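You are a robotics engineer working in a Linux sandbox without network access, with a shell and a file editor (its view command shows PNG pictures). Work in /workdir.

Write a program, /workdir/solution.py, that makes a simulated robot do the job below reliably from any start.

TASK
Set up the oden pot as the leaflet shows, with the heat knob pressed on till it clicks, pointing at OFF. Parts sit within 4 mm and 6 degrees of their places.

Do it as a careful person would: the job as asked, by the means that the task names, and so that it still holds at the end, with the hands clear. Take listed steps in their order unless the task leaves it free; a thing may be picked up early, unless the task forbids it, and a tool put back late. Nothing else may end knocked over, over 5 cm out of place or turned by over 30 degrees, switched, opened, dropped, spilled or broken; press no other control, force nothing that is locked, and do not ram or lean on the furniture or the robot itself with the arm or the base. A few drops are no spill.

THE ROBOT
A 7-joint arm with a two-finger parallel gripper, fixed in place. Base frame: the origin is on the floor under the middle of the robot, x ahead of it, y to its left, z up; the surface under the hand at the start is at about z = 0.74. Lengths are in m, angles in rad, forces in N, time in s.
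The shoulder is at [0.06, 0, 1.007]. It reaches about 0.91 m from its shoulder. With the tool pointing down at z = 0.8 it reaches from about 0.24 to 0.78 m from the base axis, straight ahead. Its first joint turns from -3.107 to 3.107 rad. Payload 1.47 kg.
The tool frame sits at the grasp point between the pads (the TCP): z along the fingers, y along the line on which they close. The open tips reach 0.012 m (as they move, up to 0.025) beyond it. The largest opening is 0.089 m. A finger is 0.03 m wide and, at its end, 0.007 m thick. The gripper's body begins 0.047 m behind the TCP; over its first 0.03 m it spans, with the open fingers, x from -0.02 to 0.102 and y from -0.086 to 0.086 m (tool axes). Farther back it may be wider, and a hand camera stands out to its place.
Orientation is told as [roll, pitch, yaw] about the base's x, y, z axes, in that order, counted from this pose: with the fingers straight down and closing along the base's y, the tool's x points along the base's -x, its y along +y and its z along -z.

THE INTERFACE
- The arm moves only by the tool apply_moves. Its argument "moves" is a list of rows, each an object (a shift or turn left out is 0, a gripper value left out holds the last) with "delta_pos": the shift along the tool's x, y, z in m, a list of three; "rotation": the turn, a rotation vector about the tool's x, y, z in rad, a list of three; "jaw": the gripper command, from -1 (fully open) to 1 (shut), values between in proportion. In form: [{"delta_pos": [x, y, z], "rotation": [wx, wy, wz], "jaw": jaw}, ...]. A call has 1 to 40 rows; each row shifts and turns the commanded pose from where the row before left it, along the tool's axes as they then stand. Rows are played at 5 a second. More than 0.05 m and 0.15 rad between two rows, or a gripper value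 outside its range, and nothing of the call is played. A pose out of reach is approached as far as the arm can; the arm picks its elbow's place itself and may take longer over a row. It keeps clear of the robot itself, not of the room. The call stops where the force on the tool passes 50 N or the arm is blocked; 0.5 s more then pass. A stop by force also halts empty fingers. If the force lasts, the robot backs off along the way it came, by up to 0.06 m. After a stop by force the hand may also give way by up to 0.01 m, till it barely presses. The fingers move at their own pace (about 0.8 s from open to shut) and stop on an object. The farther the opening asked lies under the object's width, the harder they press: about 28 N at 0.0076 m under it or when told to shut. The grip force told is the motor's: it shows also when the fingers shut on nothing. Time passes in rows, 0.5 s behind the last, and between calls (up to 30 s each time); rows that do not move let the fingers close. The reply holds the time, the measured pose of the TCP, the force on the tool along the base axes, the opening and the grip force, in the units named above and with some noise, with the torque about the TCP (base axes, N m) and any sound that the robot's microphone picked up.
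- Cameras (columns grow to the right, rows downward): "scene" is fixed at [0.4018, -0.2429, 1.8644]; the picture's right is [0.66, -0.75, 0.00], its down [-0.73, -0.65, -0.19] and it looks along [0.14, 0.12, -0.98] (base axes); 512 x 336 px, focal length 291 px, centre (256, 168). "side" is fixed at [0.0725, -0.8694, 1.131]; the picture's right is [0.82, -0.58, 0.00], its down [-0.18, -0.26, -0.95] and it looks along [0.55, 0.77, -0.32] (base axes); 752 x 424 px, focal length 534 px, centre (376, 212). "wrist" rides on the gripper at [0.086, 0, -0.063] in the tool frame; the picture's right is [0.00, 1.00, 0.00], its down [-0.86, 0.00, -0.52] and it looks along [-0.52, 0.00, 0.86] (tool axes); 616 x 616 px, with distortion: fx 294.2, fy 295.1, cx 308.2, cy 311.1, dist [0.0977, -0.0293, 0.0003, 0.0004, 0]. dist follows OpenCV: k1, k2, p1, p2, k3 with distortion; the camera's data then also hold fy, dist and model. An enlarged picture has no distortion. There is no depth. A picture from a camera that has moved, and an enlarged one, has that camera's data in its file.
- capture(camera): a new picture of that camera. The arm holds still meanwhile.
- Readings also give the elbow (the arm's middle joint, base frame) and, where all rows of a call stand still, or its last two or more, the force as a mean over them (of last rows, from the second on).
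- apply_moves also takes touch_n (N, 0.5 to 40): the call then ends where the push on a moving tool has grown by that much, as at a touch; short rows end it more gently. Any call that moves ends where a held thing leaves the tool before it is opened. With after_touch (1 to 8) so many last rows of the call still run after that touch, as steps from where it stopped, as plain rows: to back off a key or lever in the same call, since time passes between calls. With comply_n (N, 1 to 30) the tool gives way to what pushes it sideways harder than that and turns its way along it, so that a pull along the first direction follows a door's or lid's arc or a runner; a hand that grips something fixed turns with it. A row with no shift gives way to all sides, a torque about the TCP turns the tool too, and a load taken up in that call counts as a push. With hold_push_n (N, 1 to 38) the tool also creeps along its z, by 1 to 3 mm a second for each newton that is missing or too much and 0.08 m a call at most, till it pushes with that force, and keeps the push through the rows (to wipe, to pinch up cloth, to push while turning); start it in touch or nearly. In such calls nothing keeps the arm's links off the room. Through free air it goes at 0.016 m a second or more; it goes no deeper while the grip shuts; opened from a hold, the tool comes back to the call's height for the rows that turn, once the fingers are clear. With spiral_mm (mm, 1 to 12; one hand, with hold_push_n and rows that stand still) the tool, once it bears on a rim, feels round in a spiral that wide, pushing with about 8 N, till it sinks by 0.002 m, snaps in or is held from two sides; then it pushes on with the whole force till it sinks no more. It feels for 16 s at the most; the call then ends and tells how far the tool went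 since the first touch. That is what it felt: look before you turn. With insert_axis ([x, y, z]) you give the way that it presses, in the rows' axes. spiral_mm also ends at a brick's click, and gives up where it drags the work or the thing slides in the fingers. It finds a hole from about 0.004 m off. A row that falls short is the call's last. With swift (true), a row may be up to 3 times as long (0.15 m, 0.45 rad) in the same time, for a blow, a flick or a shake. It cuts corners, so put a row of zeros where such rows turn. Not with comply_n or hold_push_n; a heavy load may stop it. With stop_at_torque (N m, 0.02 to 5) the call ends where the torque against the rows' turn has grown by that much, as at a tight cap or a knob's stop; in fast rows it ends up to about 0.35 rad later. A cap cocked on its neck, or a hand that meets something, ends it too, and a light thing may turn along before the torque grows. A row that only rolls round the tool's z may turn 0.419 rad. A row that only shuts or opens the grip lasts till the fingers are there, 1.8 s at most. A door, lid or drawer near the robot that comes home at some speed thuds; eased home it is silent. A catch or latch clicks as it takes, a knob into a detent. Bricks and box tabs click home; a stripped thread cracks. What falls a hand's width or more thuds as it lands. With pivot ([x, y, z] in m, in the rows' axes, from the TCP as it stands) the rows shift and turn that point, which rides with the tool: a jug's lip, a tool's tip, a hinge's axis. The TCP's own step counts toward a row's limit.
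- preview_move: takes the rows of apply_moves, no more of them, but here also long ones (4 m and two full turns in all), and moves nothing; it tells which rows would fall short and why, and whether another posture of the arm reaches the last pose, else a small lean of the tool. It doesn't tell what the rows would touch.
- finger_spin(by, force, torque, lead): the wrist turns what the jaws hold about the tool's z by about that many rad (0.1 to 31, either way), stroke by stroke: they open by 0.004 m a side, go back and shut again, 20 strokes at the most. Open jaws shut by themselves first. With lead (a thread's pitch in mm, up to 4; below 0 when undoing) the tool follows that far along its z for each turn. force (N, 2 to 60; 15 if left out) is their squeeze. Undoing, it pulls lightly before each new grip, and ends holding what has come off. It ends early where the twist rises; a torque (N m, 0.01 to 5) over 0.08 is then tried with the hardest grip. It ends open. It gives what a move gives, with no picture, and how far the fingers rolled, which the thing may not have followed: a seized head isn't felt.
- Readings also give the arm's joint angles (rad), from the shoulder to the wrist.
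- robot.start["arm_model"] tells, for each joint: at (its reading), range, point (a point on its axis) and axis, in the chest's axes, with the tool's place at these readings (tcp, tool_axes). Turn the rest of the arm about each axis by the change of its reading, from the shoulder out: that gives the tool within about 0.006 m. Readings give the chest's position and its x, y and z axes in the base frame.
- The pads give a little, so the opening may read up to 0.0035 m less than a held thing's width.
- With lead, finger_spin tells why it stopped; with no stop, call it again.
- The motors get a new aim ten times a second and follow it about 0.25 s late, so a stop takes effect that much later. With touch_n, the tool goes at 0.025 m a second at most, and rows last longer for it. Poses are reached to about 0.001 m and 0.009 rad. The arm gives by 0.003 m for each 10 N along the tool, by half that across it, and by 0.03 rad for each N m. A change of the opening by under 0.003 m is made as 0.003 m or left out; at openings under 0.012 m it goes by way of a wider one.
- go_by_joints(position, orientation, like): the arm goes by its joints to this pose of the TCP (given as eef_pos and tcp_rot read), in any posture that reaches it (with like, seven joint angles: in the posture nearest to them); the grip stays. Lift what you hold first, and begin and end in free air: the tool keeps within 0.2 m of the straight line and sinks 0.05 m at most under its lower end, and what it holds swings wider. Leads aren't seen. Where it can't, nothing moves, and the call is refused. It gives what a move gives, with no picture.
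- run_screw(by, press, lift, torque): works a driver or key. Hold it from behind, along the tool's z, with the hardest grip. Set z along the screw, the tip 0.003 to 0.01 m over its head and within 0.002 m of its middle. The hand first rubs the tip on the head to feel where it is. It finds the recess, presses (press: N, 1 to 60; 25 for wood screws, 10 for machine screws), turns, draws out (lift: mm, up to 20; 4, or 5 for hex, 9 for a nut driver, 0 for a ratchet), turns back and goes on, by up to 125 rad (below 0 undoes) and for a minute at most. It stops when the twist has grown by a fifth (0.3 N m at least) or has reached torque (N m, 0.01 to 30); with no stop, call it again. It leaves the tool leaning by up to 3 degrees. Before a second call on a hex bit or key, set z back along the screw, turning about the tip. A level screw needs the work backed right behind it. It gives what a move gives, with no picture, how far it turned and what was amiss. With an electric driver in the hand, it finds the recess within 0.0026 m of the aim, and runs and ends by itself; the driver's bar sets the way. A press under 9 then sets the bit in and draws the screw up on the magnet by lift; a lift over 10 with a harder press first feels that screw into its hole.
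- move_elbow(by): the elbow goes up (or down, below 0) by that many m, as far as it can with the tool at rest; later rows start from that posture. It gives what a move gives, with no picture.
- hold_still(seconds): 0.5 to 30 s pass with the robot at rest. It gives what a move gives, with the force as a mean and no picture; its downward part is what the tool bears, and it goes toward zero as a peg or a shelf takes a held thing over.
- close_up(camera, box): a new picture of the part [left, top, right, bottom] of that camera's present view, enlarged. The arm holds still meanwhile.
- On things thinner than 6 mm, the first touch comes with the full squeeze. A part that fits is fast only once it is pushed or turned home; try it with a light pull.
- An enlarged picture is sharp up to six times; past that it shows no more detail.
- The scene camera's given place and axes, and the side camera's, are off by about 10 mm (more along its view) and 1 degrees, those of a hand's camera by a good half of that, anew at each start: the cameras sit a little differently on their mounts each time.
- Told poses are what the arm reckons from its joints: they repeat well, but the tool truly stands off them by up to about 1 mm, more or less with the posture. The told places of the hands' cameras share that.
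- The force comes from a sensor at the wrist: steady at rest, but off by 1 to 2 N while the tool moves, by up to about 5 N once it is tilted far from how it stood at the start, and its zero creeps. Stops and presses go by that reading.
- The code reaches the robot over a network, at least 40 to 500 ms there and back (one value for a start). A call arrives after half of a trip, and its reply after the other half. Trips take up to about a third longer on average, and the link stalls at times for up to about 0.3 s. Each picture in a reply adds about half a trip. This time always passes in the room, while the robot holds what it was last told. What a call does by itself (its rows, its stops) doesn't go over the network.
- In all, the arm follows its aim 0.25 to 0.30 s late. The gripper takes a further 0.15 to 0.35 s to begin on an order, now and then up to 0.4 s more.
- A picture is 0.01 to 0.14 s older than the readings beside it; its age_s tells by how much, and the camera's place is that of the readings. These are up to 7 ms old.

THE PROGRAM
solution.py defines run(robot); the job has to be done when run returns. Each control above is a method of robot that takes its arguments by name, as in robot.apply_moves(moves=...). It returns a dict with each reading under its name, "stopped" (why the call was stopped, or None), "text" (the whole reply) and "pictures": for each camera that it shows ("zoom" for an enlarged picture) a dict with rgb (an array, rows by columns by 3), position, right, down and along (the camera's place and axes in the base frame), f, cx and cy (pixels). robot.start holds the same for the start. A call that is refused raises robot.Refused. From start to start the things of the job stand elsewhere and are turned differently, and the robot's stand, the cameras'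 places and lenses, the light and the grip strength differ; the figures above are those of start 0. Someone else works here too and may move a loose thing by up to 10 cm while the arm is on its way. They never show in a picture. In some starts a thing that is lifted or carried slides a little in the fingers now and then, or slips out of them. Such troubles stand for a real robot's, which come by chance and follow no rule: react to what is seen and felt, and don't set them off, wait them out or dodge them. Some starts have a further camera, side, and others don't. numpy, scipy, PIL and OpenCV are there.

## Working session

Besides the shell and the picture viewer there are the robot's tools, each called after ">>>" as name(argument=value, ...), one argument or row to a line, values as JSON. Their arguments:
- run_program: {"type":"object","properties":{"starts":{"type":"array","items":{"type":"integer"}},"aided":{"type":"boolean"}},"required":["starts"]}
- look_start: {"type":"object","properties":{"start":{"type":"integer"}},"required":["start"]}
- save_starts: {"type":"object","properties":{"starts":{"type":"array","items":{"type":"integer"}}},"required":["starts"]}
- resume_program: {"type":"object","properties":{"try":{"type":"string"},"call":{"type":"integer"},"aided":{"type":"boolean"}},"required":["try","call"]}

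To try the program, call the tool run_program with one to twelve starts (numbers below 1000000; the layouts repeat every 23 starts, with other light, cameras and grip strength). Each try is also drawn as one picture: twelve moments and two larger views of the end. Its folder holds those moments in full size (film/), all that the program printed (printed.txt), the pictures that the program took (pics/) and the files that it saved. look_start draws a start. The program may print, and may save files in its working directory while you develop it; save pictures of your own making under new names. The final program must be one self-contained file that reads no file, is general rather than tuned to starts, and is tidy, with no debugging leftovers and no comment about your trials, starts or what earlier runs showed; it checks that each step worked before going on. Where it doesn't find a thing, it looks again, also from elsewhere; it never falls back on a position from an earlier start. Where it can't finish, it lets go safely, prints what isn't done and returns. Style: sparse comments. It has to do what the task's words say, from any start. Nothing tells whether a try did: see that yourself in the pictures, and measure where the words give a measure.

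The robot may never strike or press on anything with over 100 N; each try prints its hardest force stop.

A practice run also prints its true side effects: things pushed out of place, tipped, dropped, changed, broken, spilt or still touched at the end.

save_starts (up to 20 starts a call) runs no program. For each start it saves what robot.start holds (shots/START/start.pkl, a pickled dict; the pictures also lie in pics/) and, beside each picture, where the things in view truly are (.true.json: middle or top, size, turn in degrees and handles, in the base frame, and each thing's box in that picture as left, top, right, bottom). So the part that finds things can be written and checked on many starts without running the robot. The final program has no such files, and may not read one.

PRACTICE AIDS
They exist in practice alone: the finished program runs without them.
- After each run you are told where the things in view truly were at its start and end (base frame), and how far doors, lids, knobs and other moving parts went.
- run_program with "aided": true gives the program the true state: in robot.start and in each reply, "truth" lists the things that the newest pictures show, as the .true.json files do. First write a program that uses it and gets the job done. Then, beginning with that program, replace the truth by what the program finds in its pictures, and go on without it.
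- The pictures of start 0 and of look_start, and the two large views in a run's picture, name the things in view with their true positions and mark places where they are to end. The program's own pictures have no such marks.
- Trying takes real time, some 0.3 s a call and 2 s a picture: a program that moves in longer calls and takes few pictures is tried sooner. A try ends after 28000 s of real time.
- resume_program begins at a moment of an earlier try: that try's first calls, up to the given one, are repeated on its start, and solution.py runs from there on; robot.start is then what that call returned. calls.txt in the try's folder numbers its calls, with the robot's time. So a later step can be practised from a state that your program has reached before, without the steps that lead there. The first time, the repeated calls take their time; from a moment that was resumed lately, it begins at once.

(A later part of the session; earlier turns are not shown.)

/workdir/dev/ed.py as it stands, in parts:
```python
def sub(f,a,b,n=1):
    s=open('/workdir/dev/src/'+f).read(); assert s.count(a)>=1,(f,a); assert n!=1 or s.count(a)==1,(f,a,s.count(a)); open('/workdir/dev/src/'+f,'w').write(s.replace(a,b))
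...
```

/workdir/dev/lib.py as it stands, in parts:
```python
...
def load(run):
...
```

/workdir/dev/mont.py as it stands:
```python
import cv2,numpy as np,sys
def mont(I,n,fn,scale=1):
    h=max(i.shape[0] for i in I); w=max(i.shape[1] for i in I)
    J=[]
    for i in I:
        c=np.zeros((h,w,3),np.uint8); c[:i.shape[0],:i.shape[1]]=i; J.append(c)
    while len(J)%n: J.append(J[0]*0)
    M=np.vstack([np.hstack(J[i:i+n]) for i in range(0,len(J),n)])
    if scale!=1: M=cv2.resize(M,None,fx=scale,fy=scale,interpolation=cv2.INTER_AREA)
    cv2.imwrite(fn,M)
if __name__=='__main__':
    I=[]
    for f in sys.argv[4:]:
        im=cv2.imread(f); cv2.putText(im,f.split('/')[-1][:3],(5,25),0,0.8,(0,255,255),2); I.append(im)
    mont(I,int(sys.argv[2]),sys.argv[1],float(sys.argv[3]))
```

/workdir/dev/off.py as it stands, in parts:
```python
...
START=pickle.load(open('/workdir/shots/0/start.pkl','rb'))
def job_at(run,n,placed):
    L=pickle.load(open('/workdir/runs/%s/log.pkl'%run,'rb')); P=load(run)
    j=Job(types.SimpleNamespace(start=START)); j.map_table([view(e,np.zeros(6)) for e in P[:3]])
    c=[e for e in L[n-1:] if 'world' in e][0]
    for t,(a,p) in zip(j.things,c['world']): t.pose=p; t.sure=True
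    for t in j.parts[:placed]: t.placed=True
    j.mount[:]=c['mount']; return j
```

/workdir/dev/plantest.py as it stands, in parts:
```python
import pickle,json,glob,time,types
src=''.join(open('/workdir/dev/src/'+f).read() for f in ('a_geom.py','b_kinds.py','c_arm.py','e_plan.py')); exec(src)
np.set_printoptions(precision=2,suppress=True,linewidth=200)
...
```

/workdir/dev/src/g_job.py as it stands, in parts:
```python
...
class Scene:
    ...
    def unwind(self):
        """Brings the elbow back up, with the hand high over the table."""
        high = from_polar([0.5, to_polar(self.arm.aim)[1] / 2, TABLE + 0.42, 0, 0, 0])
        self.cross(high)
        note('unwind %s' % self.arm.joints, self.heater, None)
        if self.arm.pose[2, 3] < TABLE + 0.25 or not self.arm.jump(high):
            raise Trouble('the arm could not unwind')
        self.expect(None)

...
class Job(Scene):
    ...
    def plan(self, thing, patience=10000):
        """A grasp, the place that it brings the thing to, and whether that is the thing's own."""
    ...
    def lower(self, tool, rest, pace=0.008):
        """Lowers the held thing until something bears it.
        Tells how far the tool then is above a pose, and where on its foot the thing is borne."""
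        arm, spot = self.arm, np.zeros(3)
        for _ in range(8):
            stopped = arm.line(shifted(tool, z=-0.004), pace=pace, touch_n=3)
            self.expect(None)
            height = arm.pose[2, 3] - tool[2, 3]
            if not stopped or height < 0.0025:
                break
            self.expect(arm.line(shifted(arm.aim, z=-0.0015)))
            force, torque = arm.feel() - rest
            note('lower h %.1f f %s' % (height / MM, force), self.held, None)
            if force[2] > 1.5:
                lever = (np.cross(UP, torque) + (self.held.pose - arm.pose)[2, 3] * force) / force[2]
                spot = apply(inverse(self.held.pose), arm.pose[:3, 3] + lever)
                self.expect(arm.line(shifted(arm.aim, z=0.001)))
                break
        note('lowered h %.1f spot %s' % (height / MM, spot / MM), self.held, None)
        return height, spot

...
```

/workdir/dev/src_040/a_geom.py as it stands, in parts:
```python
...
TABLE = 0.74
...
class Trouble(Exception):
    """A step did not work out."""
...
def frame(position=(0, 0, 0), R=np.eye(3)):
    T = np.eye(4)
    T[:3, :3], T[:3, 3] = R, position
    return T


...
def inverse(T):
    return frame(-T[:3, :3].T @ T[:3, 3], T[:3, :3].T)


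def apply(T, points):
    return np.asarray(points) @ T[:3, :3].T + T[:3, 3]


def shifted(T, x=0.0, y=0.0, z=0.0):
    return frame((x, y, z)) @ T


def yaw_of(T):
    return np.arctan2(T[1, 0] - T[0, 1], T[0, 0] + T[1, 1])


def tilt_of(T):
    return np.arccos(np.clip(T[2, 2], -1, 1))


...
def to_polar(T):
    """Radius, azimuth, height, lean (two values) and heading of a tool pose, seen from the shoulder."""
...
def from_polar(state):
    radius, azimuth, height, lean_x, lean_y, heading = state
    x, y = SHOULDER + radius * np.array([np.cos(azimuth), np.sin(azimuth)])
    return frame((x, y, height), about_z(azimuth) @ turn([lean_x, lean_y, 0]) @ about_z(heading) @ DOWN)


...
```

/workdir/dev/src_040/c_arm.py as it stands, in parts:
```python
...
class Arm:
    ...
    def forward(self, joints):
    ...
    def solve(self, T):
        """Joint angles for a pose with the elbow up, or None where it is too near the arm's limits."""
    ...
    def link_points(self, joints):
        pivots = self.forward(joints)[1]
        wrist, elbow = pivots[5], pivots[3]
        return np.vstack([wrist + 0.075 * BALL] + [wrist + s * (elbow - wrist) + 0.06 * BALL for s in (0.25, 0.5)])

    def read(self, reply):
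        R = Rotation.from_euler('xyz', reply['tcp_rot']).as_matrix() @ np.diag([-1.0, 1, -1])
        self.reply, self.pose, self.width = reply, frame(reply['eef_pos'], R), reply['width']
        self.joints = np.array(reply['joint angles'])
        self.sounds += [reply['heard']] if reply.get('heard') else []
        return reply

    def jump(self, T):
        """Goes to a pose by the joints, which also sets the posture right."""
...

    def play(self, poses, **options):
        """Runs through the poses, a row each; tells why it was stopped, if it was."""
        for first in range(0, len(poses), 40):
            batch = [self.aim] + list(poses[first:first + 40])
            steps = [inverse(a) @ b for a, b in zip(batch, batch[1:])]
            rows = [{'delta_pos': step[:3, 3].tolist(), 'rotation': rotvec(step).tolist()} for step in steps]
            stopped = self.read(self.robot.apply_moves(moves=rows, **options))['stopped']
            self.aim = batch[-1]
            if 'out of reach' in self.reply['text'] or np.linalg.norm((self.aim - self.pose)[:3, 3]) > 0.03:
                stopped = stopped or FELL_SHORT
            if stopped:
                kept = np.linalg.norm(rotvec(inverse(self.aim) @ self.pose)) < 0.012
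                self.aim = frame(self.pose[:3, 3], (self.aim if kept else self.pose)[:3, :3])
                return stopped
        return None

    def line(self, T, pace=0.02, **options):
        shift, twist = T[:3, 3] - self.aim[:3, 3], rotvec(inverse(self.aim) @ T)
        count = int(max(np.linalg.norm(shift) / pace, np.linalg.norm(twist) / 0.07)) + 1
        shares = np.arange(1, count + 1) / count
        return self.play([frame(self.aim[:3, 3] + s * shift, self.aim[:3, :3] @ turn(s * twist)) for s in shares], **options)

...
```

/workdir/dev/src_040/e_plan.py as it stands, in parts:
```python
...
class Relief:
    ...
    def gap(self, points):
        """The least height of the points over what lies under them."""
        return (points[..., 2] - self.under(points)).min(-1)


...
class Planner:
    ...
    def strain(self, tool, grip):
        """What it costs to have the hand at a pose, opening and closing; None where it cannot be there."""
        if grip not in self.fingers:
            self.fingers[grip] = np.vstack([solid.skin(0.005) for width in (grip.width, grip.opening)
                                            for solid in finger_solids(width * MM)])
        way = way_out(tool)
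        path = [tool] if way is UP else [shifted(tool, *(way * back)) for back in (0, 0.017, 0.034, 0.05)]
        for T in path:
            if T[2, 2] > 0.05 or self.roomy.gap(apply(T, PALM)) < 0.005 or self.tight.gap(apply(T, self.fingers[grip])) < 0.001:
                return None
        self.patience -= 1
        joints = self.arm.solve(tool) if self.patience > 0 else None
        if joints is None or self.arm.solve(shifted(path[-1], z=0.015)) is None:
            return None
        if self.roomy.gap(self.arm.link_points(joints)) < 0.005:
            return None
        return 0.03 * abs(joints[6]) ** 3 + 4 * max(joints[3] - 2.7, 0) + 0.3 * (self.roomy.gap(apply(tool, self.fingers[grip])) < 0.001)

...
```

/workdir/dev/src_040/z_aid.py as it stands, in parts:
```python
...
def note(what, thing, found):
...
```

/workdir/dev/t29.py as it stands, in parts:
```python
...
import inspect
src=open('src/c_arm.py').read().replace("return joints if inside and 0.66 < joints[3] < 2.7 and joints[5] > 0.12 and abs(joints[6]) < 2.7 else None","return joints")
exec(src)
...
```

```bash
cd /workdir/dev; cat src/a_geom.py | sed -n 1,120p; cat src/z_aid.py src/zz_run.py src/x_resume.py off.py
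```

```text
"""Sets up the oden pot in the leaflet's order, measuring everything with the hand camera."""
from collections import namedtuple
from itertools import chain, islice, product

import cv2
import numpy as np
from scipy.optimize import least_squares
from scipy.spatial import ConvexHull
from scipy.spatial.transform import Rotation

MM = 1e-3
PI = np.pi
TABLE = 0.74
SHOULDER = np.array([0.06, 0.0])
DOWN = np.diag([1.0, -1.0, -1.0])
RANDOM = np.random.default_rng(0)


class Trouble(Exception):
    """A step did not work out."""


class Stuck(Exception):
    """There is no way to go on."""


# ---------------------------------------------------------------- geometry

def turn(vector):
    return cv2.Rodrigues(np.array(vector, float))[0]


def about_z(angle):
    return turn([0, 0, angle])


def rotvec(R):
    return Rotation.from_matrix(R[:3, :3]).as_rotvec()


def frame(position=(0, 0, 0), R=np.eye(3)):
    T = np.eye(4)
    T[:3, :3], T[:3, 3] = R, position
    return T


def straight(T):
    """Takes the rounding errors out of a frame."""
    return frame(T[:3, 3], turn(rotvec(T)))


def upright(x, y, z, yaw=0.0):
    return frame((x, y, z), about_z(yaw))


def inverse(T):
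    return frame(-T[:3, :3].T @ T[:3, 3], T[:3, :3].T)


def apply(T, points):
    return np.asarray(points) @ T[:3, :3].T + T[:3, 3]


def shifted(T, x=0.0, y=0.0, z=0.0):
    return frame((x, y, z)) @ T


def yaw_of(T):
    return np.arctan2(T[1, 0] - T[0, 1], T[0, 0] + T[1, 1])


def tilt_of(T):
    return np.arccos(np.clip(T[2, 2], -1, 1))


def wrap(angle, period=2 * PI):
    return (angle + period / 2) % period - period / 2


def unit(vectors):
    return vectors / (np.linalg.norm(vectors, axis=-1, keepdims=True) + 1e-12)


def to_polar(T):
    """Radius, azimuth, height, lean (two values) and heading of a tool pose, seen from the shoulder."""
    x, y = T[:2, 3] - SHOULDER
    azimuth = np.arctan2(y, x)
    R = about_z(-azimuth) @ T[:3, :3]
    lean = unit(np.cross([0, 0, -1.0], R[:, 2])) * np.arccos(np.clip(-R[2, 2], -1, 1))
    flat = turn(-lean) @ R
    return np.array([np.hypot(x, y), azimuth, T[2, 3], lean[0], lean[1], np.arctan2(flat[1, 0], flat[0, 0])])


def from_polar(state):
    radius, azimuth, height, lean_x, lean_y, heading = state
    x, y = SHOULDER + radius * np.array([np.cos(azimuth), np.sin(azimuth)])
    return frame((x, y, height), about_z(azimuth) @ turn([lean_x, lean_y, 0]) @ about_z(heading) @ DOWN)


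def oblong(x0, x1, y0, y1, z):
    return np.array([[x0, y0, z], [x1, y0, z], [x1, y1, z], [x0, y1, z]]) * MM


def ring(radius, z, x=0.0, y=0.0, count=16):
    a = (np.arange(count) + 0.5) * 2 * PI / count
    return np.c_[x + radius * np.cos(a), y + radius * np.sin(a), np.full(count, z)] * MM


def along(a, b, spacing):
    return np.linspace(a, b, int(np.linalg.norm(b - a) / spacing) + 2)


class Solid:
    """A convex body between two outlines."""

    def __init__(self, first, second):
        self.first, self.second = first, second
        self.corners = np.vstack([first, second])
        self.planes = np.unique(ConvexHull(self.corners).equations.round(6), axis=0)



# ================= dev harness
import pickle, time, traceback
np.set_printoptions(precision=2, suppress=True, linewidth=200)
LOG, TRUTH, TAG, PICS = [], {}, [''], [0]
class Spy:
    def __init__(s, robot):
        s.r, s.start, s.Refused, s.n, s.last = robot, robot.start, robot.Refused, 0, None
    def __getattr__(s, name):
        def call(**k):
            r = getattr(s.r, name)(**k); s.n += 1
            e = {a: b for a, b in r.items() if a not in ('pictures', 'text')}
            e.update(n=s.n, call=name, tag=TAG[0])
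            if r.get('heard') or (r.get('stopped') and 'as much as was asked' not in r['stopped']): print('   !!', s.n, name, r.get('heard'), r.get('stopped'))
            if r.get('pictures'):
                cam, p = list(r['pictures'].items())[0]
                e.update(cam=cam, pic={a: b for a, b in p.items() if a != 'rgb'}, arm=s.last)
                if name == 'capture' and 'truth' in r: TRUTH['now'] = r['truth']
                PICS[0] += 1
            if 'eef_pos' in r: s.last = {a: r[a] for a in ('eef_pos', 'tcp_rot', 'width', 'joint angles')}
            LOG.append(e)
            return r
        return call
def true_poses(kind, truth=None):
    out = []
    for t in truth or TRUTH['now']:
        if t['name'] == kind.name:
            z = t['centre'][2] - t['size'][2] / 2
            foot = .01 * (kind in (LONG, SHORT))
            if abs(z - TABLE - foot) < .002: z = TABLE + foot
            out.append((upright(*t['centre'][:2], z, np.radians(t['yaw'])), t))
    return out
def note(what, thing, found):
    txt = '%d/%d %s: %s' % (len(LOG), PICS[0] - 1, thing.kind.name, what)
    if found is not None and found.pose is not None:
        T = found.pose; txt += ' s%.2f q%.2f' % found[:2]
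        if thing.pose is not None: txt += ' moved %s' % ((T[:3, 3] - thing.pose[:3, 3]) / MM).round(1)
        seen = [t for e in LOG[-12:] if e['call'] == 'capture' for t in e.get('truth', [])] if what.startswith('find') else TRUTH.get('now', [])
        c = true_poses(thing.kind, seen) if seen else []
        if c:
            p, t = min(c, key=lambda c: np.linalg.norm(c[0][:3, 3] - T[:3, 3])); d = (apply(T, [0, 0, thing.kind.height / 2]) - t['centre']) / MM
            dy = np.degrees(wrap(yaw_of(T) - yaw_of(p), thing.kind.period or 1e-6))
            txt += ' err %s y%.1f t%.0f/%d%s' % (d.round(1), dy, np.degrees(tilt_of(T)), t['tilt'], ' <<<' * int(thing.kind is not LEAFLET and (np.abs(d).max() > (8 if what == 'find' else 3) or abs(dy) > 4)))
    if LOG: LOG[-1].setdefault('notes', []).append((what, thing.kind.name, thing.pose, found and tuple(found)))
    print(txt)
_run = globals().get("_run", run)
def _cap(self, _c=Scene.capture):
    v = _c(self); LOG[-1].update(world=[(t.kind.name, t.pose) for t in self.things], mount=self.mount.copy(), shade=self.shade)
    if self.held: LOG[-1]['hold'] = self.grasp.hold
    return v
Scene.capture = _cap
def run(robot):
    import contextlib, io
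    t0 = time.time(); c0 = time.process_time(); out = io.StringIO()
    with contextlib.redirect_stdout(out):
        try: _run(Spy(robot))
        except Exception: print('CRASH', traceback.format_exc()[-1200:])
    text = out.getvalue(); pickle.dump(LOG, open('log.pkl', 'wb')); open('dev.txt', 'w').write(text)
    import resource
    print('real %.0f cpu %.0f calls %d MB %d' % (time.time() - t0, time.process_time() - c0, len(LOG), resource.getrusage(resource.RUSAGE_SELF).ru_maxrss / 1000), *[l[:60] for l in text.split('\n') if any(k in l for k in ('CRASH', 'TROUBLE', 'not done', 'REOPENED')) and 'forced' not in l][:8], sep='; ')

def _run(robot):
    import glob, os
    s = robot.start
    for f in sorted(glob.glob('/workdir/runs/*/log.pkl')):
        if not any(k in f for k in open('/workdir/dev/resume.txt').read().split()): continue
        L = pickle.load(open(f, 'rb')); hit = [i for i, e in enumerate(L) if 'eef_pos' in e and abs(e['t'] - s['t']) < .3 and np.allclose(e['eef_pos'], s['eef_pos'], atol=5e-4)]
        if hit: break
    e = [e for e in L[hit[0]:] if 'world' in e][0]
    if 'arm_model' not in s:
        s0 = pickle.load(open('/workdir/shots/%d/start.pkl' % (int(f.split('start')[1].split('/')[0]) % 23), 'rb')); print('model from shots')
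        robot.start = dict(s, arm_model=s0['arm_model'])
    job = Job(robot); job.mount[:] = e['mount']; job.shade = e['shade']
    for t, (n, p) in zip(job.things, e['world']): t.pose, t.sure, t.last = p, p is not None, None if p is not None else upright(*job.arm.pose[:3, 3])
    for t in job.parts:
        t.placed = bool(t.pose is not None and np.linalg.norm(job.misfit(t)[:3, 3]) < .004)
        if not t.placed: break
    def survey():
        job.map_table(job.sweep(0))
    job.survey = survey
    stop = job.pending()[0]; pend = job.pending
    job.pending = lambda: [] if stop.placed else pend()
    try: job.set_up()
    except (Trouble, Stuck, robot.Refused) as reason:
        job.free_hand(); print(f'not done ({reason})')
    job.capture()
from lib import *
import types
np.set_printoptions(precision=2,suppress=True,linewidth=200)
START=pickle.load(open('/workdir/shots/0/start.pkl','rb'))
def job_at(run,n,placed):
    L=pickle.load(open('/workdir/runs/%s/log.pkl'%run,'rb')); P=load(run)
    j=Job(types.SimpleNamespace(start=START)); j.map_table([view(e,np.zeros(6)) for e in P[:3]])
    c=[e for e in L[n-1:] if 'world' in e][0]
    for t,(a,p) in zip(j.things,c['world']): t.pose=p; t.sure=True
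    for t in j.parts[:placed]: t.placed=True
    j.mount[:]=c['mount']; return j
```

```bash
cd /workdir/dev; cat > t57.py <<'E'
import pickle,numpy as np
from lib import *
np.set_printoptions(precision=2,suppress=True,linewidth=220)
L=pickle.load(open('/workdir/runs/042_start301/log.pkl','rb'))
for e in L:
    if 108<=e['n']<=125 or 157<=e['n']<=190 or 300<=e['n']<=322:
        if 'eef_pos' in e:
            R = Rotation.from_euler('xyz', e['tcp_rot']).as_matrix() @ np.diag([-1.0, 1, -1])
            print(e['n'],e['call'][:6],to_polar(frame(e['eef_pos'],R)),np.array(e['joint angles']),np.array(e['force']).round(0),(e.get('stopped') or '')[:70])
print(pickle.load(open('/workdir/shots/0/start.pkl','rb'))['arm_model']['range'])
E
python t57.py; grep -n "go_by_joints" /workdir/runs/042*/calls.txt | cut -c1-300 | head
```

```text
108 apply_ [ 0.26 -0.52  0.97  0.01  0.1   1.42] [ 0.41 -0.93 -0.72  2.57 -0.5   1.48 -0.88] [-0. -0.  0.] 
111 apply_ [ 0.26 -0.52  0.97  0.01  0.1   1.42] [ 0.41 -0.93 -0.72  2.57 -0.5   1.48 -0.88] [-0. -0.  0.] 
112 apply_ [ 0.26 -0.86  0.87  1.49 -0.5  -0.33] [-0.22 -1.32 -1.99  2.73 -0.06  1.06 -0.45] [ 0. -0.  2.] 
113 apply_ [ 0.26 -0.86  0.84  1.49 -0.49 -0.32] [-0.14 -1.34 -2.11  2.67 -0.11  1.03 -0.52] [ 0. -0.  2.] 
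114 apply_ [ 0.26 -0.86  0.84  1.49 -0.49 -0.32] [-0.14 -1.34 -2.11  2.67 -0.11  1.03 -0.51] [ 0. -0.  2.] 
115 apply_ [ 0.26 -0.86  0.84  1.5  -0.5  -0.32] [-0.14 -1.35 -2.12  2.67 -0.11  1.04 -0.52] [0. 0. 2.] 
116 apply_ [ 0.28 -0.7   0.84  1.4  -0.73 -0.48] [-0.07 -1.4  -2.15  2.76 -0.14  0.87 -0.51] [ 0. -0.  2.] 
117 apply_ [ 0.28 -0.69  0.84  1.39 -0.74 -0.49] [-0.06 -1.4  -2.15  2.76 -0.14  0.86 -0.51] [0. 1. 2.] 
118 apply_ [ 0.28 -0.69  0.84  1.39 -0.74 -0.49] [-0.06 -1.4  -2.15  2.76 -0.14  0.86 -0.51] [ 0. -0.  5.] 
119 apply_ [ 0.28 -0.69  0.85  1.39 -0.74 -0.49] [-0.09 -1.39 -2.11  2.79 -0.12  0.87 -0.48] [0. 0. 2.] 
120 apply_ [ 0.5  -0.35  1.16 -0.   -0.   -0.  ] [ 0.64  0.32 -1.26  1.31  0.3   1.73 -0.21] [ 0. -1.  0.] 
121 apply_ [ 0.5  -0.35  1.16  0.   -0.   -0.  ] [ 0.64  0.31 -1.26  1.31  0.3   1.73 -0.2 ] [ 0. -0. -0.] 
122 apply_ [ 0.5  -0.35  1.16  0.   -0.    0.  ] [ 0.64  0.31 -1.26  1.31  0.3   1.72 -0.21] [ 0. -0. -0.] 
123 go_by_ [ 0.5  -0.35  1.16  0.    0.    0.  ] [-0.32  0.14 -0.03  1.31  0.01  1.69 -0.01] [ 1.  0. -0.] 
124 apply_ [ 0.32 -0.09  0.92  0.19 -0.08  1.17] [-0.11 -0.51 -0.09  2.67  0.19  0.93 -1.37] [-0. -0. -0.] 
125 apply_ [ 0.32 -0.09  0.91  0.19 -0.08  1.17] [-0.1  -0.49 -0.09  2.69  0.19  0.89 -1.38] [ 0. -1. -0.] 
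157 apply_ [ 0.32 -0.09  0.87  0.21 -0.12  1.04] [-0.07 -0.43 -0.14  2.8   0.26  0.69 -1.33] [ 0. -1.  3.] 
158 apply_ [ 0.28 -0.54  1.03  0.87 -0.8  -0.23] [-0.45 -1.4  -0.87  3.03  0.28  0.85 -0.29] [ 0. -0.  1.] 
159 apply_ [ 0.27 -0.65  1.03  1.04 -0.96 -0.53] [-0.55 -1.96 -1.58  3.09 -0.56  0.94  0.42] [ 0. -0.  1.] 
160 apply_ [ 0.5  -0.33  1.16  0.   -0.   -0.  ] [ 1.78 -0.43 -1.71  1.29 -0.43  1.77  0.29] [ 0. -0. -1.] 
161 apply_ [ 0.5  -0.33  1.16  0.   -0.   -0.01] [ 1.78 -0.43 -1.71  1.29 -0.43  1.77  0.29] [ 0. -0. -1.] 
162 apply_ [ 0.5  -0.32  1.16  0.   -0.    0.  ] [ 1.77 -0.43 -1.71  1.3  -0.43  1.76  0.29] [ 0. -0. -1.] 
163 hold_s [ 0.5  -0.32  1.16  0.   -0.    0.  ] [ 1.77 -0.42 -1.71  1.3  -0.43  1.76  0.29] [ 0. -1. -1.] 
164 apply_ [ 0.5  -0.32  0.91  0.    0.    0.  ] [ 1.63 -0.53 -1.79  1.98 -0.58  1.11  0.41] [ 1.  0. -0.] stopped in row 32: the force on the tool changed by as much as was ask
165 apply_ [ 0.5  -0.32  0.91  0.    0.    0.  ] [ 1.63 -0.53 -1.79  1.98 -0.58  1.11  0.41] [ 0. -0. -0.] 
166 hold_s [ 0.5  -0.32  0.91  0.    0.    0.  ] [ 1.63 -0.53 -1.79  1.98 -0.58  1.11  0.41] [ 0. -0. -1.] 
167 apply_ [ 0.5  -0.32  0.91  0.    0.01  0.  ] [ 1.65 -0.54 -1.81  1.98 -0.59  1.11  0.41] [ 0.  0. -1.] stopped in row 2: the force on the tool changed by as much as was aske
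168 apply_ [ 0.5  -0.32  0.91 -0.   -0.    0.  ] [ 1.64 -0.53 -1.8   1.99 -0.59  1.1   0.42] [ 0.  0. -1.] 
169 hold_s [ 0.5  -0.32  0.91 -0.   -0.    0.  ] [ 1.64 -0.53 -1.8   1.99 -0.59  1.1   0.42] [ 0. -0. -1.] 
170 apply_ [ 0.5  -0.32  0.91 -0.   -0.    0.  ] [ 1.64 -0.53 -1.8   1.99 -0.59  1.1   0.42] [ 1. -0. -1.] stopped in row 1: the force on the tool changed by as much as was aske
171 apply_ [ 0.5  -0.32  0.9  -0.    0.    0.  ] [ 1.65 -0.54 -1.81  1.99 -0.59  1.09  0.42] [-0. -0.  1.] 
172 hold_s [ 0.5  -0.32  0.9  -0.    0.    0.  ] [ 1.65 -0.54 -1.81  1.99 -0.59  1.09  0.42] [ 0.  0. -0.] 
173 apply_ [ 0.5  -0.32  0.9   0.   -0.    0.  ] [ 1.64 -0.54 -1.81  2.   -0.59  1.09  0.42] [ 0. -0. -1.] stopped in row 2: the force on the tool changed by as much as was aske
174 apply_ [ 0.5  -0.32  0.9  -0.    0.    0.  ] [ 1.65 -0.54 -1.81  1.99 -0.6   1.09  0.42] [ 0.  0. -1.] 
175 hold_s [ 0.5  -0.32  0.9  -0.    0.    0.  ] [ 1.65 -0.54 -1.81  1.99 -0.6   1.09  0.42] [ 0.  0. -1.] 
176 apply_ [ 0.5  -0.32  0.9  -0.    0.    0.  ] [ 1.65 -0.55 -1.82  2.   -0.61  1.08  0.43] [ 0. -0. -1.] stopped in row 2: the force on the tool changed by as much as was aske
177 apply_ [ 0.5  -0.32  0.9  -0.    0.    0.  ] [ 1.66 -0.55 -1.82  2.   -0.61  1.08  0.43] [ 1. -0. -1.] 
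178 hold_s [ 0.5  -0.32  0.9  -0.    0.    0.  ] [ 1.66 -0.55 -1.82  2.   -0.61  1.08  0.43] [ 0.  0. -1.] 
179 apply_ [ 0.5  -0.32  0.9  -0.    0.    0.  ] [ 1.66 -0.55 -1.83  2.   -0.61  1.08  0.43] [ 0. -0. -0.] stopped in row 2: the force on the tool changed by as much as was aske
180 apply_ [ 0.5  -0.32  0.9  -0.    0.    0.  ] [ 1.66 -0.55 -1.83  2.   -0.61  1.07  0.43] [ 0. -0. -1.] 
181 hold_s [ 0.5  -0.32  0.9  -0.    0.    0.  ] [ 1.66 -0.55 -1.83  2.   -0.61  1.07  0.43] [ 0. -0. -1.] 
182 apply_ [ 0.5  -0.32  0.89 -0.    0.    0.  ] [ 1.66 -0.55 -1.83  2.   -0.62  1.07  0.43] [ 1.  0. -1.] stopped in row 2: the force on the tool changed by as much as was aske
183 apply_ [ 0.5  -0.32  0.89 -0.    0.    0.  ] [ 1.67 -0.55 -1.84  2.   -0.62  1.07  0.44] [ 0. -0. -1.] 
184 hold_s [ 0.5  -0.32  0.89 -0.    0.    0.  ] [ 1.67 -0.55 -1.84  2.   -0.62  1.07  0.44] [ 0. -0. -1.] 
185 apply_ [ 0.5  -0.32  0.89 -0.    0.    0.  ] [ 1.67 -0.56 -1.84  2.   -0.62  1.07  0.44] [ 0.  0. -1.] stopped in row 2: the force on the tool changed by as much as was aske
186 apply_ [ 0.5  -0.32  0.89 -0.    0.    0.  ] [ 1.67 -0.56 -1.84  2.   -0.62  1.06  0.44] [-0. -0. -1.] 
187 hold_s [ 0.5  -0.32  0.89 -0.    0.    0.  ] [ 1.67 -0.56 -1.84  2.   -0.62  1.06  0.44] [ 0.  0. -1.] 
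188 apply_ [ 0.5  -0.32  0.89 -0.    0.    0.  ] [ 1.67 -0.56 -1.84  2.01 -0.62  1.06  0.44] [0. 0. 0.] 
189 apply_ [ 0.5  -0.32  0.93 -0.   -0.    0.  ] [ 1.61 -0.51 -1.75  1.96 -0.56  1.15  0.4 ] [0. 0. 0.] 
190 apply_ [ 0.5  -0.32  0.93 -0.    0.    0.  ] [ 1.61 -0.51 -1.75  1.96 -0.56  1.15  0.4 ] [ 0. -0.  0.] 
300 apply_ [ 0.25 -0.49  0.97  0.01  0.1   1.42] [ 0.13 -0.82 -0.5   2.62 -0.33  1.4  -1.07] [ 0. -0.  0.] 
301 apply_ [ 0.25 -0.49  0.97  0.01  0.1   1.42] [ 0.13 -0.82 -0.5   2.61 -0.33  1.39 -1.07] [ 0. -0.  0.] 
304 apply_ [ 0.25 -0.49  0.97  0.01  0.1   1.42] [ 0.13 -0.82 -0.5   2.61 -0.33  1.39 -1.06] [ 0. -0.  0.] 
305 apply_ [ 0.23 -0.71  0.92  0.66 -0.5   0.28] [-0.53 -2.02 -1.46  3.07 -0.92  1.42 -0.08] [ 0. -0.  1.] 
306 apply_ [ 0.5  -0.36  1.16  0.   -0.    0.  ] [ 1.73 -0.48 -1.63  1.29 -0.5   1.79  0.33] [-0.  0.  0.] 
307 apply_ [ 0.5  -0.36  1.16  0.   -0.   -0.  ] [ 1.74 -0.49 -1.63  1.28 -0.5   1.79  0.34] [-0. -0. -0.] 
308 apply_ [ 0.5  -0.36  1.16  0.   -0.    0.  ] [ 1.73 -0.48 -1.63  1.29 -0.5   1.79  0.33] [ 0. -0.  0.] 
309 apply_ [ 0.5  -0.36  1.16  0.   -0.   -0.  ] [ 1.73 -0.48 -1.63  1.29 -0.5   1.79  0.34] [ 0. -0.  0.] 
310 go_by_ [ 0.5  -0.36  1.16 -0.    0.   -0.  ] [-0.33  0.14 -0.03  1.31  0.    1.69  0.  ] [ 0. -0.  0.] 
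311 apply_ [ 0.22 -0.9   0.87  1.21 -1.   -0.69] [-1.74  0.2  -0.42  2.91  1.02  1.67 -1.57] [0. 0. 2.] 
312 apply_ [ 0.22 -0.9   0.84  1.21 -1.   -0.69] [-1.74  0.42 -0.37  2.83  1.08  1.66 -1.72] [0. 0. 2.] 
313 apply_ [ 0.22 -0.9   0.84  1.21 -1.   -0.69] [-1.74  0.42 -0.37  2.84  1.08  1.66 -1.72] [0. 0. 2.] 
314 apply_ [ 0.25 -0.75  0.84  1.05 -1.17 -0.83] [-1.64  0.39 -0.25  2.89  1.28  1.63 -1.73] [0. 0. 2.] 
315 apply_ [ 0.25 -0.75  0.84  1.05 -1.18 -0.84] [-1.63  0.39 -0.25  2.9   1.29  1.62 -1.73] [-0. -0.  2.] 
316 apply_ [ 0.25 -0.75  0.84  1.05 -1.18 -0.84] [-1.63  0.39 -0.25  2.9   1.29  1.62 -1.73] [ 0. -0.  2.] 
317 apply_ [ 0.25 -0.75  0.85  1.04 -1.17 -0.84] [-1.63  0.29 -0.27  2.93  1.28  1.62 -1.67] [0. 0. 1.] 
318 apply_ [ 0.25 -0.75  0.89  0.98 -1.1  -0.85] [-2.13 -0.16  0.22  3.07  1.25  1.58 -1.36] [0. 0. 1.] 
319 apply_ [ 0.25 -0.75  0.89  0.98 -1.1  -0.84] [-2.13 -0.16  0.22  3.07  1.25  1.58 -1.36] [0. 0. 1.] 
320 apply_ [ 0.25 -0.75  0.88  1.05 -1.16 -0.83] [-2.14  0.06  0.2   3.    1.22  1.58 -1.49] [1. 1. 1.] 
321 apply_ [ 0.25 -0.75  0.86  1.05 -1.16 -0.84] [-2.19  0.24  0.25  2.95  1.21  1.5  -1.59] [0. 1. 2.] 
322 apply_ [ 0.25 -0.75  0.86  1.05 -1.16 -0.84] [-2.19  0.24  0.25  2.95  1.21  1.5  -1.59] [0. 1. 2.] 
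[[-3.05433, 3.05433], [-2.02458, 2.05949], [-3.05433, 3.05433], [-0.05236, 3.15905], [-3.05433, 3.05433], [-1.65806, 3.10669], [-3.05433, 3.05433]]
1:1 3.5 s go_by_joints
63:63 124.8 s go_by_joints
115:115 233.6 s go_by_joints
370:370 688.4 s go_by_joints
447:447 828.1 s go_by_joints
519:519 982.3 s go_by_joints
548:548 1040.9 s go_by_joints
601:601 1153.1 s go_by_joints
634:634 1230.6 s go_by_joints
```

```bash
cd /workdir/dev; cat > t58.py <<'E'
import pickle,numpy as np,glob
from lib import *
np.set_printoptions(precision=2,suppress=True,linewidth=220)
for f in sorted(glob.glob('/workdir/runs/03[6-9]*/log.pkl')):
    L=[e for e in pickle.load(open(f,'rb')) if 'eef_pos' in e]
    e=max(L,key=lambda e:e['joint angles'][3])
    R = Rotation.from_euler('xyz', e['tcp_rot']).as_matrix() @ np.diag([-1.0, 1, -1])
    if e['joint angles'][3]>2.8: print(f.split('/')[3],e['n'],to_polar(frame(e['eef_pos'],R)),np.array(e['joint angles']))
E
python t58.py; ls /workdir/runs/042_start301/pics | sed -n 58,66p; sed -n 14,36p /workdir/runs/042_start301/dev.txt | cut -c1-160
```

```text
036_start267 411 [ 0.29  0.09  0.85 -0.04 -0.09 -0.4 ] [ 0.45 -0.55 -0.4   2.9  -0.38  0.7   0.69]
036_start268 486 [ 0.29  0.36  0.85  0.   -0.   -0.53] [ 0.54 -0.43 -0.2   2.82 -0.12  0.74  0.62]
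036_start272 61 [0.25 0.22 0.84 0.02 0.01 1.63] [ 0.61 -0.66 -0.49  2.96 -0.37  0.83 -1.38]
038_start285 494 [ 0.25  0.12  0.85 -0.    0.   -0.13] [ 0.64 -0.72 -0.6   2.94 -0.5   0.9   0.51]
039_start290 414 [ 0.29  0.09  0.86 -0.03 -0.09 -0.33] [ 0.35 -0.55 -0.28  2.9  -0.28  0.7   0.55]
039_start295 64 [ 0.25  0.21  0.84 -0.   -0.    1.64] [ 0.65 -0.68 -0.52  2.96 -0.43  0.84 -1.32]
039_start300 94 [ 0.29 -0.11  0.84 -0.    0.    0.01] [-0.32 -0.41  0.23  2.83  0.14  0.71 -0.12]
1154_wrist.png
1164_wrist.json
1164_wrist.png
1165_zoom.json
1165_zoom.png
1168_wrist.json
1168_wrist.png
1169_zoom.json
1169_zoom.png
79/23 long divider: fetch [45.    0.    1.57 27.7  56.   68.    0.    2.   -1.57] [ 0.59 -0.1   0.78  0.13  0.31 -0.39] -> [ 0.29 -0.6   0.86  0.   -0.   -0.38]
95/24 long divider: lowered h -1.3 spot [0. 0. 0.]
110/30 long divider: measure free s2.50 q0.69 moved [0.2 0.6 1.1] err [1.2 0.3 0.5] y0.5 t90/90
110/30 long divider: error [ 71.92 -34.13  68.  ] 61.8
110/30 long divider: final [45.    0.    1.57 30.    3.   15.    0.    0.    0.  ] [ 0.28 -0.69  0.84  1.38 -0.74 -0.49] -> [ 0.32 -0.09  0.82  0.18 -0.08  1.17
122/30 oden heater: unwind [ 0.64  0.31 -1.26  1.31  0.3   1.72 -0.21]
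127/31 oden heater: pot s0.00 q0.93 moved [-1.  -0.3  0. ] err [ 0.5 -0.1  0. ] y0.2 t0/0
127/31 inner pan: refit s0.00 q0.90 moved [ 1.  -0.1  0. ] err [0.5 0.6 0. ] y-0.3 t0/0
132/31 long divider: lower h 61.2 f [-0.2  -0.16 -0.46]
135/31 long divider: lower h 59.6 f [-0.41  0.17 -0.24]
138/31 long divider: lower h 57.6 f [-0.15 -0.58  1.98]
139/31 long divider: lowered h 57.6 spot [109.31  -7.87  -0.64]
   !! 140 apply_moves None stopped in row 5: it sank and bears again, or is held from two sides; the commanded pose is now the measured one
140/31 long divider: spiral [-0.42 -2.43 44.66]  it sank and bears again, or is h
144/31 long divider: lower h 44.6 f [-0.58 -0.04  3.27]
145/31 long divider: lowered h 44.6 spot [55.31  7.58 -2.32]
146/31 long divider: spiral [ 0.8  -2.5  43.66] 
150/31 long divider: lower h 43.7 f [2.65 0.17 2.95]
151/31 long divider: lowered h 43.7 spot [60.29 -4.07 -2.34]
152/31 long divider: spiral [-2.4   1.7  42.96] 
156/31 long divider: lower h 43.2 f [ 0.15 -0.83  3.08]
157/31 long divider: lowered h 43.2 spot [20.78 23.25 -0.97]
long divider, to be tried again: it does not go in
```

```bash
cd /workdir/dev; cat > t59.py <<'E'
import pickle,numpy as np,glob
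from lib import *
np.set_printoptions(precision=4,suppress=True,linewidth=220)
L=pickle.load(open('/workdir/runs/042_start301/log.pkl','rb'))
for e in L[100:160]:
    if e['call']=='capture':
        for t in e.get('truth',[]):
            if t['name'] in('long divider','inner pan'): print(e['n'],t['name'],t['centre'],t['yaw'],t['tilt'])
        if 'hold' in e:
            a=e['arm']; R = Rotation.from_euler('xyz', a['tcp_rot']).as_matrix() @ np.diag([-1.0, 1, -1])
            T=frame(a['eef_pos'],R)@e['hold']; print('believed',apply(T,[0,0,.028]),np.degrees(yaw_of(T)),np.degrees(tilt_of(T)),a['width'])
E
python t59.py; ls /workdir/runs/042_start301/pics/*.png | sort -t/ -k6 -n | sed -n 28,34p
```

```text
105 inner pan [0.362, -0.065, 0.799] 62.0 0
105 long divider [0.274, -0.127, 0.835] -57.0 90
109 inner pan [0.362, -0.065, 0.799] 62.0 0
109 long divider [0.274, -0.127, 0.835] -57.0 90
127 inner pan [0.362, -0.065, 0.799] 62.0 0
127 long divider [0.363, -0.064, 0.881] 62.0 4
believed [ 0.3631 -0.0644  0.8838] 61.707093448548115 0.16043390331822951 0.0027
/workdir/runs/042_start301/pics/474_wrist.png
/workdir/runs/042_start301/pics/475_zoom.png
/workdir/runs/042_start301/pics/478_wrist.png
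/workdir/runs/042_start301/pics/479_zoom.png
/workdir/runs/042_start301/pics/497_wrist.png
/workdir/runs/042_start301/pics/572_wrist.png
/workdir/runs/042_start301/pics/573_zoom.png
```

```bash
cd /workdir/dev; cp -r src src_042; cat > e1.py <<'E'
from ed import *
sub('e_plan.py',"""        if self.roomy.gap(self.arm.link_points(joints)) < 0.005:
            return None
""","""        if self.roomy.gap(self.arm.link_points(joints)) < 0.005 or self.arm.hemmed_in(joints):
            return None
""")
sub('c_arm.py',"""    def read(self, reply):
""","""    def hemmed_in(self, joints):
        \"\"\"Whether the wrist would come too near the shoulder on its way up.\"\"\"
        pivots = self.forward(joints)[1]
        offset = pivots[5] - pivots[1]
        return offset[2] < 0.03 and np.linalg.norm(offset[:2]) < 0.28

    def read(self, reply):
""")
sub('c_arm.py',"""    def play(self, poses, **options):
""","""    def raise_elbow(self):
        self.read(self.robot.move_elbow(by=0.5))
        self.aim = self.pose

    def play(self, poses, **options):
""")
sub('g_job.py',"""        if self.arm.pose[2, 3] < TABLE + 0.25 or not self.arm.jump(high):
            raise Trouble('the arm could not unwind')
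""","""        if self.arm.pose[2, 3] < TABLE + 0.25:
            if self.held:
                self.held.failed_holds.append(self.grasp.hold)
            raise Trouble('the arm could not unwind')
        if not self.arm.jump(high):
            self.arm.raise_elbow()
            note('elbow raised %s' % self.arm.joints, self.heater, None)
""")
sub('g_job.py',"""        for _ in range(8):
            stopped = arm.line(shifted(tool, z=-0.004), pace=pace, touch_n=3)
""","""        for touch in (3, 3, 3, 3, 3, 4, 5, 6, 7, 8):
            stopped = arm.line(shifted(tool, z=-0.004), pace=pace, touch_n=touch)
""")
E
python e1.py; sh build.sh; cat lib.py | head -20; cat > t60.py <<'E'
from off import *
import time
a=Arm(types.SimpleNamespace(start=START))
for s in ([0.25,0.21,0.84,0,0,1.64],[0.24,0.1,0.80,0,0,0],[0.25,-0.75,0.84,1.05,-1.17,-0.84],[0.28,-0.69,0.84,1.38,-0.74,-0.49],[0.29,0,0.77,0,0,0]):
    j=a.solve(from_polar(s)); p=a.forward(j)[1]; print(s,j,p[5]-p[1],a.hemmed_in(j))
for n in (50,245):
    j=job_at('042_start301',n+(20 if n==50 else 10),2); th=j.dividers[0]; t0=time.time()
    g,p,f=j.plan(th); print(n,g and (np.array(g.grip,float),to_polar(g.tool),to_polar(p@inverse(g.hold))),f,time.time()-t0)
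    if g:
        th.pose=p; g,p,f=j.plan(th); print('  then',g and (np.array(g.grip,float),to_polar(g.tool),to_polar(p@inverse(g.hold))),f)
E
python t60.py
```

```text
import pickle,glob,os,sys,types,json,time
import cv2,numpy as np
sys.path.insert(0,'/workdir/dev')
from mont import mont
SRC=[f for f in sorted(os.listdir('/workdir/dev/src')) if f[0] in 'abcdefg' and f.endswith('.py')]+['z_aid.py']
for f in SRC: exec(compile(open('/workdir/dev/src/'+f).read(),f,'exec'))
def load(run):
    d='/workdir/runs/'+run; L=pickle.load(open(d+'/log.pkl','rb'))
    F=sorted([f for f in glob.glob(d+'/pics/*.png') if not os.path.basename(f).startswith('000')],key=lambda f:int(os.path.basename(f).split('_')[0]))
    P=[e for e in L if 'pic' in e]; F=F[-len(P):]; assert len(P)==len(F),(len(P),len(F))
    last=None
    for i,(e,f) in enumerate(zip(P,F)):
        e['file']=f; e['i']=i
        if e['call']=='capture': last=e
        elif 'truth' in last: e['truth']=last['truth']
        if 'hold' in last: e['hold']=last['hold']
    return P
def tool_of(a): return frame(a['eef_pos'],Rotation.from_euler('xyz',a['tcp_rot']).as_matrix()@np.diag([-1.,1,-1]))
def view(e,mount):
    p=dict(e['pic'],rgb=cv2.imread(e['file'])[:,:,::-1].copy()); return View(p,mount,tool_of(e['arm']),e['arm']['width'])
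[0.25, 0.21, 0.84, 0, 0, 1.64] [ 0.21 -0.59  0.    2.97  0.    0.77 -1.64] [0.17 0.04 0.08] False
[0.24, 0.1, 0.8, 0, 0, 0] [ 0.1  -0.48  0.    3.04  0.    0.58 -0.  ] [0.16 0.02 0.04] False
[0.25, -0.75, 0.84, 1.05, -1.17, -0.84] [-1.92  0.35  0.    2.91  1.24  1.53 -1.68] [-0.06 -0.17 -0.09] True
[0.28, -0.69, 0.84, 1.38, -0.74, -0.49] [-1.62  0.42  0.    2.66  1.13  1.6  -1.51] [-0.01 -0.27 -0.09] True
[0.29, 0, 0.77, 0, 0, 0] [-0.   -0.14  0.    2.89  0.    0.39 -0.  ] [ 0.21 -0.    0.01] True
50 (array([45.  ,  0.  ,  1.57, 27.7 , 56.  , 68.  ,  0.  ,  2.  , -1.57]), array([ 0.59, -0.1 ,  0.78,  0.12,  0.31, -0.39]), array([ 0.29, -0.6 ,  0.86,  0.  , -0.  , -0.38])) False 1.9097387790679932
  then (array([45.  ,  0.  ,  1.57, 30.  ,  3.  , 15.  ,  0.  ,  0.  ,  0.  ]), array([ 0.28, -0.69,  0.84,  1.51, -0.44, -0.29]), array([ 0.32, -0.08,  0.82, -0.  , -0.  ,  1.15])) True
245 (array([-96.  ,   0.  ,   1.57,  41.  ,   3.  ,  15.  ,   0.  ,   1.05,   0.  ]), array([ 0.39, -0.65,  0.84,  1.16, -0.57, -0.84]), array([ 0.57, -0.92,  0.81, -0.55, -0.71, -0.65])) False 2.431152820587158
  then (array([ 0.  ,  0.  ,  1.57, 30.  ,  3.  , 15.  ,  0.  ,  0.  ,  0.  ]), array([ 0.66, -1.02,  0.79,  0.  ,  0.  , -0.55]), array([ 0.31, -0.21,  0.82,  0.  , -0.  ,  1.28])) True
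```

```bash
cd /workdir/dev; sed -i 's/np.linalg.norm(offset\[:2\]) < 0.28/np.linalg.norm(offset[:2]) < 0.205/' src/c_arm.py; python t60.py; sh build.sh x_resume.py; echo 042_start301 040_start301 > resume.txt; python - <<'E'
import pickle
L=pickle.load(open('/workdir/runs/042_start301/log.pkl','rb'))
for n in (100,101,104,105,107,108): print(n,L[n-1]['call'],L[n-1].get('t'))
E
grep -n "" /workdir/runs/042_start301/calls.txt | sed -n 465,480p
```

```text
[0.25, 0.21, 0.84, 0, 0, 1.64] [ 0.21 -0.59  0.    2.97  0.    0.77 -1.64] [0.17 0.04 0.08] False
[0.24, 0.1, 0.8, 0, 0, 0] [ 0.1  -0.48  0.    3.04  0.    0.58 -0.  ] [0.16 0.02 0.04] False
[0.25, -0.75, 0.84, 1.05, -1.17, -0.84] [-1.92  0.35  0.    2.91  1.24  1.53 -1.68] [-0.06 -0.17 -0.09] True
[0.28, -0.69, 0.84, 1.38, -0.74, -0.49] [-1.62  0.42  0.    2.66  1.13  1.6  -1.51] [-0.01 -0.27 -0.09] False
[0.29, 0, 0.77, 0, 0, 0] [-0.   -0.14  0.    2.89  0.    0.39 -0.  ] [ 0.21 -0.    0.01] False
50 (array([45.  ,  0.  ,  1.57, 27.7 , 56.  , 68.  ,  0.  ,  2.  , -1.57]), array([ 0.59, -0.1 ,  0.78,  0.12,  0.31, -0.39]), array([ 0.29, -0.6 ,  0.86,  0.  , -0.  , -0.38])) False 1.8035659790039062
  then (array([45.  ,  0.  ,  1.57, 30.  ,  3.  , 15.  ,  0.  ,  0.  ,  0.  ]), array([ 0.28, -0.69,  0.84,  1.51, -0.44, -0.29]), array([ 0.32, -0.08,  0.82, -0.  , -0.  ,  1.15])) True
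245 (array([-96.  ,   0.  ,   1.57,  41.  ,   3.  ,  15.  ,   0.  ,   1.05,   0.  ]), array([ 0.39, -0.65,  0.84,  1.16, -0.57, -0.84]), array([ 0.32, -0.88,  0.84,  1.39,  0.74, -2.65])) False 2.9785513877868652
  then (array([-45.  ,   0.  ,   1.57,  30.  ,   3.  ,  15.  ,   0.  ,   0.  ,   0.  ]), array([ 0.27, -0.73,  0.84,  1.33, -0.83, -0.56]), array([ 0.32, -0.07,  0.82, -0.  , -0.  ,  1.14])) True
100 capture None
101 close_up None
104 apply_moves 786.7
105 capture None
107 apply_moves 791.3
108 apply_moves 792.4
465:465 856.0 s apply_moves
466:466 857.2 s apply_moves
467:467 858.2 s apply_moves
468:468 859.5 s hold_still
469:469 860.5 s apply_moves
470:470 877.7 s apply_moves
471:471 878.8 s apply_moves
472:472 880.0 s apply_moves
473:473 881.1 s apply_moves
474:474 882.4 s hold_still
475:475 883.5 s apply_moves
476:476 900.7 s apply_moves
477:477 901.7 s apply_moves
478:478 902.9 s apply_moves
479:479 904.0 s apply_moves
480:480 905.3 s hold_still
```

```bash
cd /workdir/runs; grep -H "divider: lowered\|divider: spiral" 0[23]*/dev.txt 04[01]*/dev.txt | awk '{split($0,a,"lowered h "); if ($0 ~ /spiral/ || a[2]+0>21) print}' | sed 's/\/dev.txt//; s/ divider//' | cut -c1-110 | grep -v "^02[0-6]" | grep long | head -90
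```

```text
031_start245:154/39 long: lowered h 64.6
031_start245:155/39 long: spiral [-1.19 -0.82 31.13] t: 272.4 eef_pos: [0.4814, 0.0944, 0.8568] tcp_rot: [-0.0
031_start245:161/39 long: lowered h 30.9
031_start245:162/39 long: spiral [-2.4  -2.2  30.23] t: 296.2 eef_pos: [0.479, 0.0922, 0.8559] tcp_rot: [-0.00
031_start245:188/39 long: lowered h 30.7
031_start245:204/40 long: lowered h 30.1
031_start245:205/40 long: spiral [ 1.35  3.8  30.03] t: 361.8 eef_pos: [0.4818, 0.1, 0.8557] tcp_rot: [0.003, 
031_start245:231/40 long: lowered h 30.0
031_start245:232/40 long: spiral [-1.5   2.3  29.83] t: 407.1 eef_pos: [0.4803, 0.1023, 0.8555] tcp_rot: [0.0,
031_start245:258/40 long: lowered h 29.7
```

```bash
cd /workdir/runs; ls */dev.txt | cut -d_ -f1 | uniq -c | tr '\n' ' '; grep -H "divider: lowered\|divider: spiral" 03[2-9]*/dev.txt 04[01]*/dev.txt | awk '{split($0,a,"lowered h "); if ($0 ~ /spiral/ || a[2]+0>8) print}' | sed 's/\/dev.txt//; s/ divider//' | cut -c1-100 | head -70
```

```text
      6 015       6 016       4 017       2 018       2 019       4 020       1 021       1 022       1 023       1 024       1 025       1 026       1 027       6 028       6 029       5 030       5 031       6 032       6 033       4 034       3 035      12 036       4 037      12 038      12 039       6 040       1 041       1 042 032_start246:213/58 short: lowered h 62.5 spot [-96.26  -3.71  -0.01]
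032_start246:222/58 short: lowered h 50.4 spot [45.01 -5.99 -0.42]
032_start246:231/58 short: lowered h 50.5 spot [-15.92 -13.63   0.05]
032_start246:232/58 short: spiral [ 0.7   3.42 43.65] : [-0.0, 0.0001, 1.007] chest axes: [[1.0, 0.0
032_start246:237/58 short: lowered h 42.3 spot [-3.75  1.54  0.06]
032_start246:238/58 short: spiral [-0.8  -3.8   2.15] : [-0.0, 0.0001, 1.007] chest axes: [[1.0, 0.0
032_start246:279/67 short: lowered h 62.9 spot [-54.81  13.43  -0.06]
032_start246:285/67 short: lowered h 53.9 spot [75.23 13.72 -0.72]
032_start246:291/67 short: lowered h 58.9 spot [-43.17   9.35  -0.49]
032_start246:297/67 short: lowered h 54.6 spot [93.89  9.58 -0.61]
032_start246:303/67 short: lowered h 54.3 spot [113.12   9.48  -1.02]
032_start246:309/67 short: lowered h 54.7 spot [-4.98 20.47 -0.02]
032_start246:310/67 short: spiral [ 2.12  3.98 48.75] : [-0.0, 0.0001, 1.007] chest axes: [[1.0, 0.0
032_start246:315/67 short: lowered h 48.9 spot [69.75 17.52 -1.64]
032_start246:316/67 short: spiral [-2.1   0.   42.55] , 0.0001, 1.007] chest axes: [[1.0, 0.0, -0.00
032_start246:321/67 short: lowered h 42.5 spot [49.13  2.25 -1.55]
032_start246:344/68 short: lowered h 11.5 spot [56.02 -3.08 -0.17]
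032_start252:152/39 long: lowered h 19.1 spot [ 3.4  -9.54  0.04]
032_start252:188/48 short: lowered h 13.4 spot [-75.    29.01  -0.18]
033_start246:231/60 short: lowered h 63.3 spot [-85.19   6.17  -0.58]
033_start246:246/60 short: lowered h 30.1 spot [106.07   1.9    0.22]
033_start246:247/60 short: spiral [ 0.58 -1.59  0.25]  it sank and bears again, or is h
036_start264:212/60 short: lowered h 23.0 spot [125.2    2.02  -1.13]
036_start264:213/60 short: spiral [ 1.65 -1.62  0.45] 
036_start264:266/69 short: lowered h 24.8 spot [74.98  3.89  0.01]
036_start264:267/69 short: spiral [0.85 3.32 1.15] 
038_start273:195/48 short: lowered h 27.8 spot [ 89.45 -32.77  -0.51]
038_start273:196/48 short: spiral [ 1.87 -2.83 -0.95] 
038_start281:303/75 short: lowered h 20.4 spot [-115.16   65.95    1.  ]
038_start284:201/52 short: lowered h 16.8 spot [76.91 -4.1  -0.4 ]
038_start285:226/58 short: lowered h 16.8 spot [-78.86  13.06   0.18]
038_start289:267/67 short: lowered h 15.9 spot [-75.83  -1.06   0.23]
039_start291:222/56 short: lowered h 32.6 spot [ 77.75 -20.18  -0.2 ]
039_start291:223/56 short: spiral [0.28 0.91 1.05] 
039_start297:207/50 short: lowered h 19.1 spot [151.67 -22.66  -1.17]
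039_start300:262/62 short: lowered h 37.4 spot [132.    25.15  -0.4 ]
039_start300:263/62 short: spiral [ 0.09 -1.33  1.95]  it sank and bears again, or is h
```

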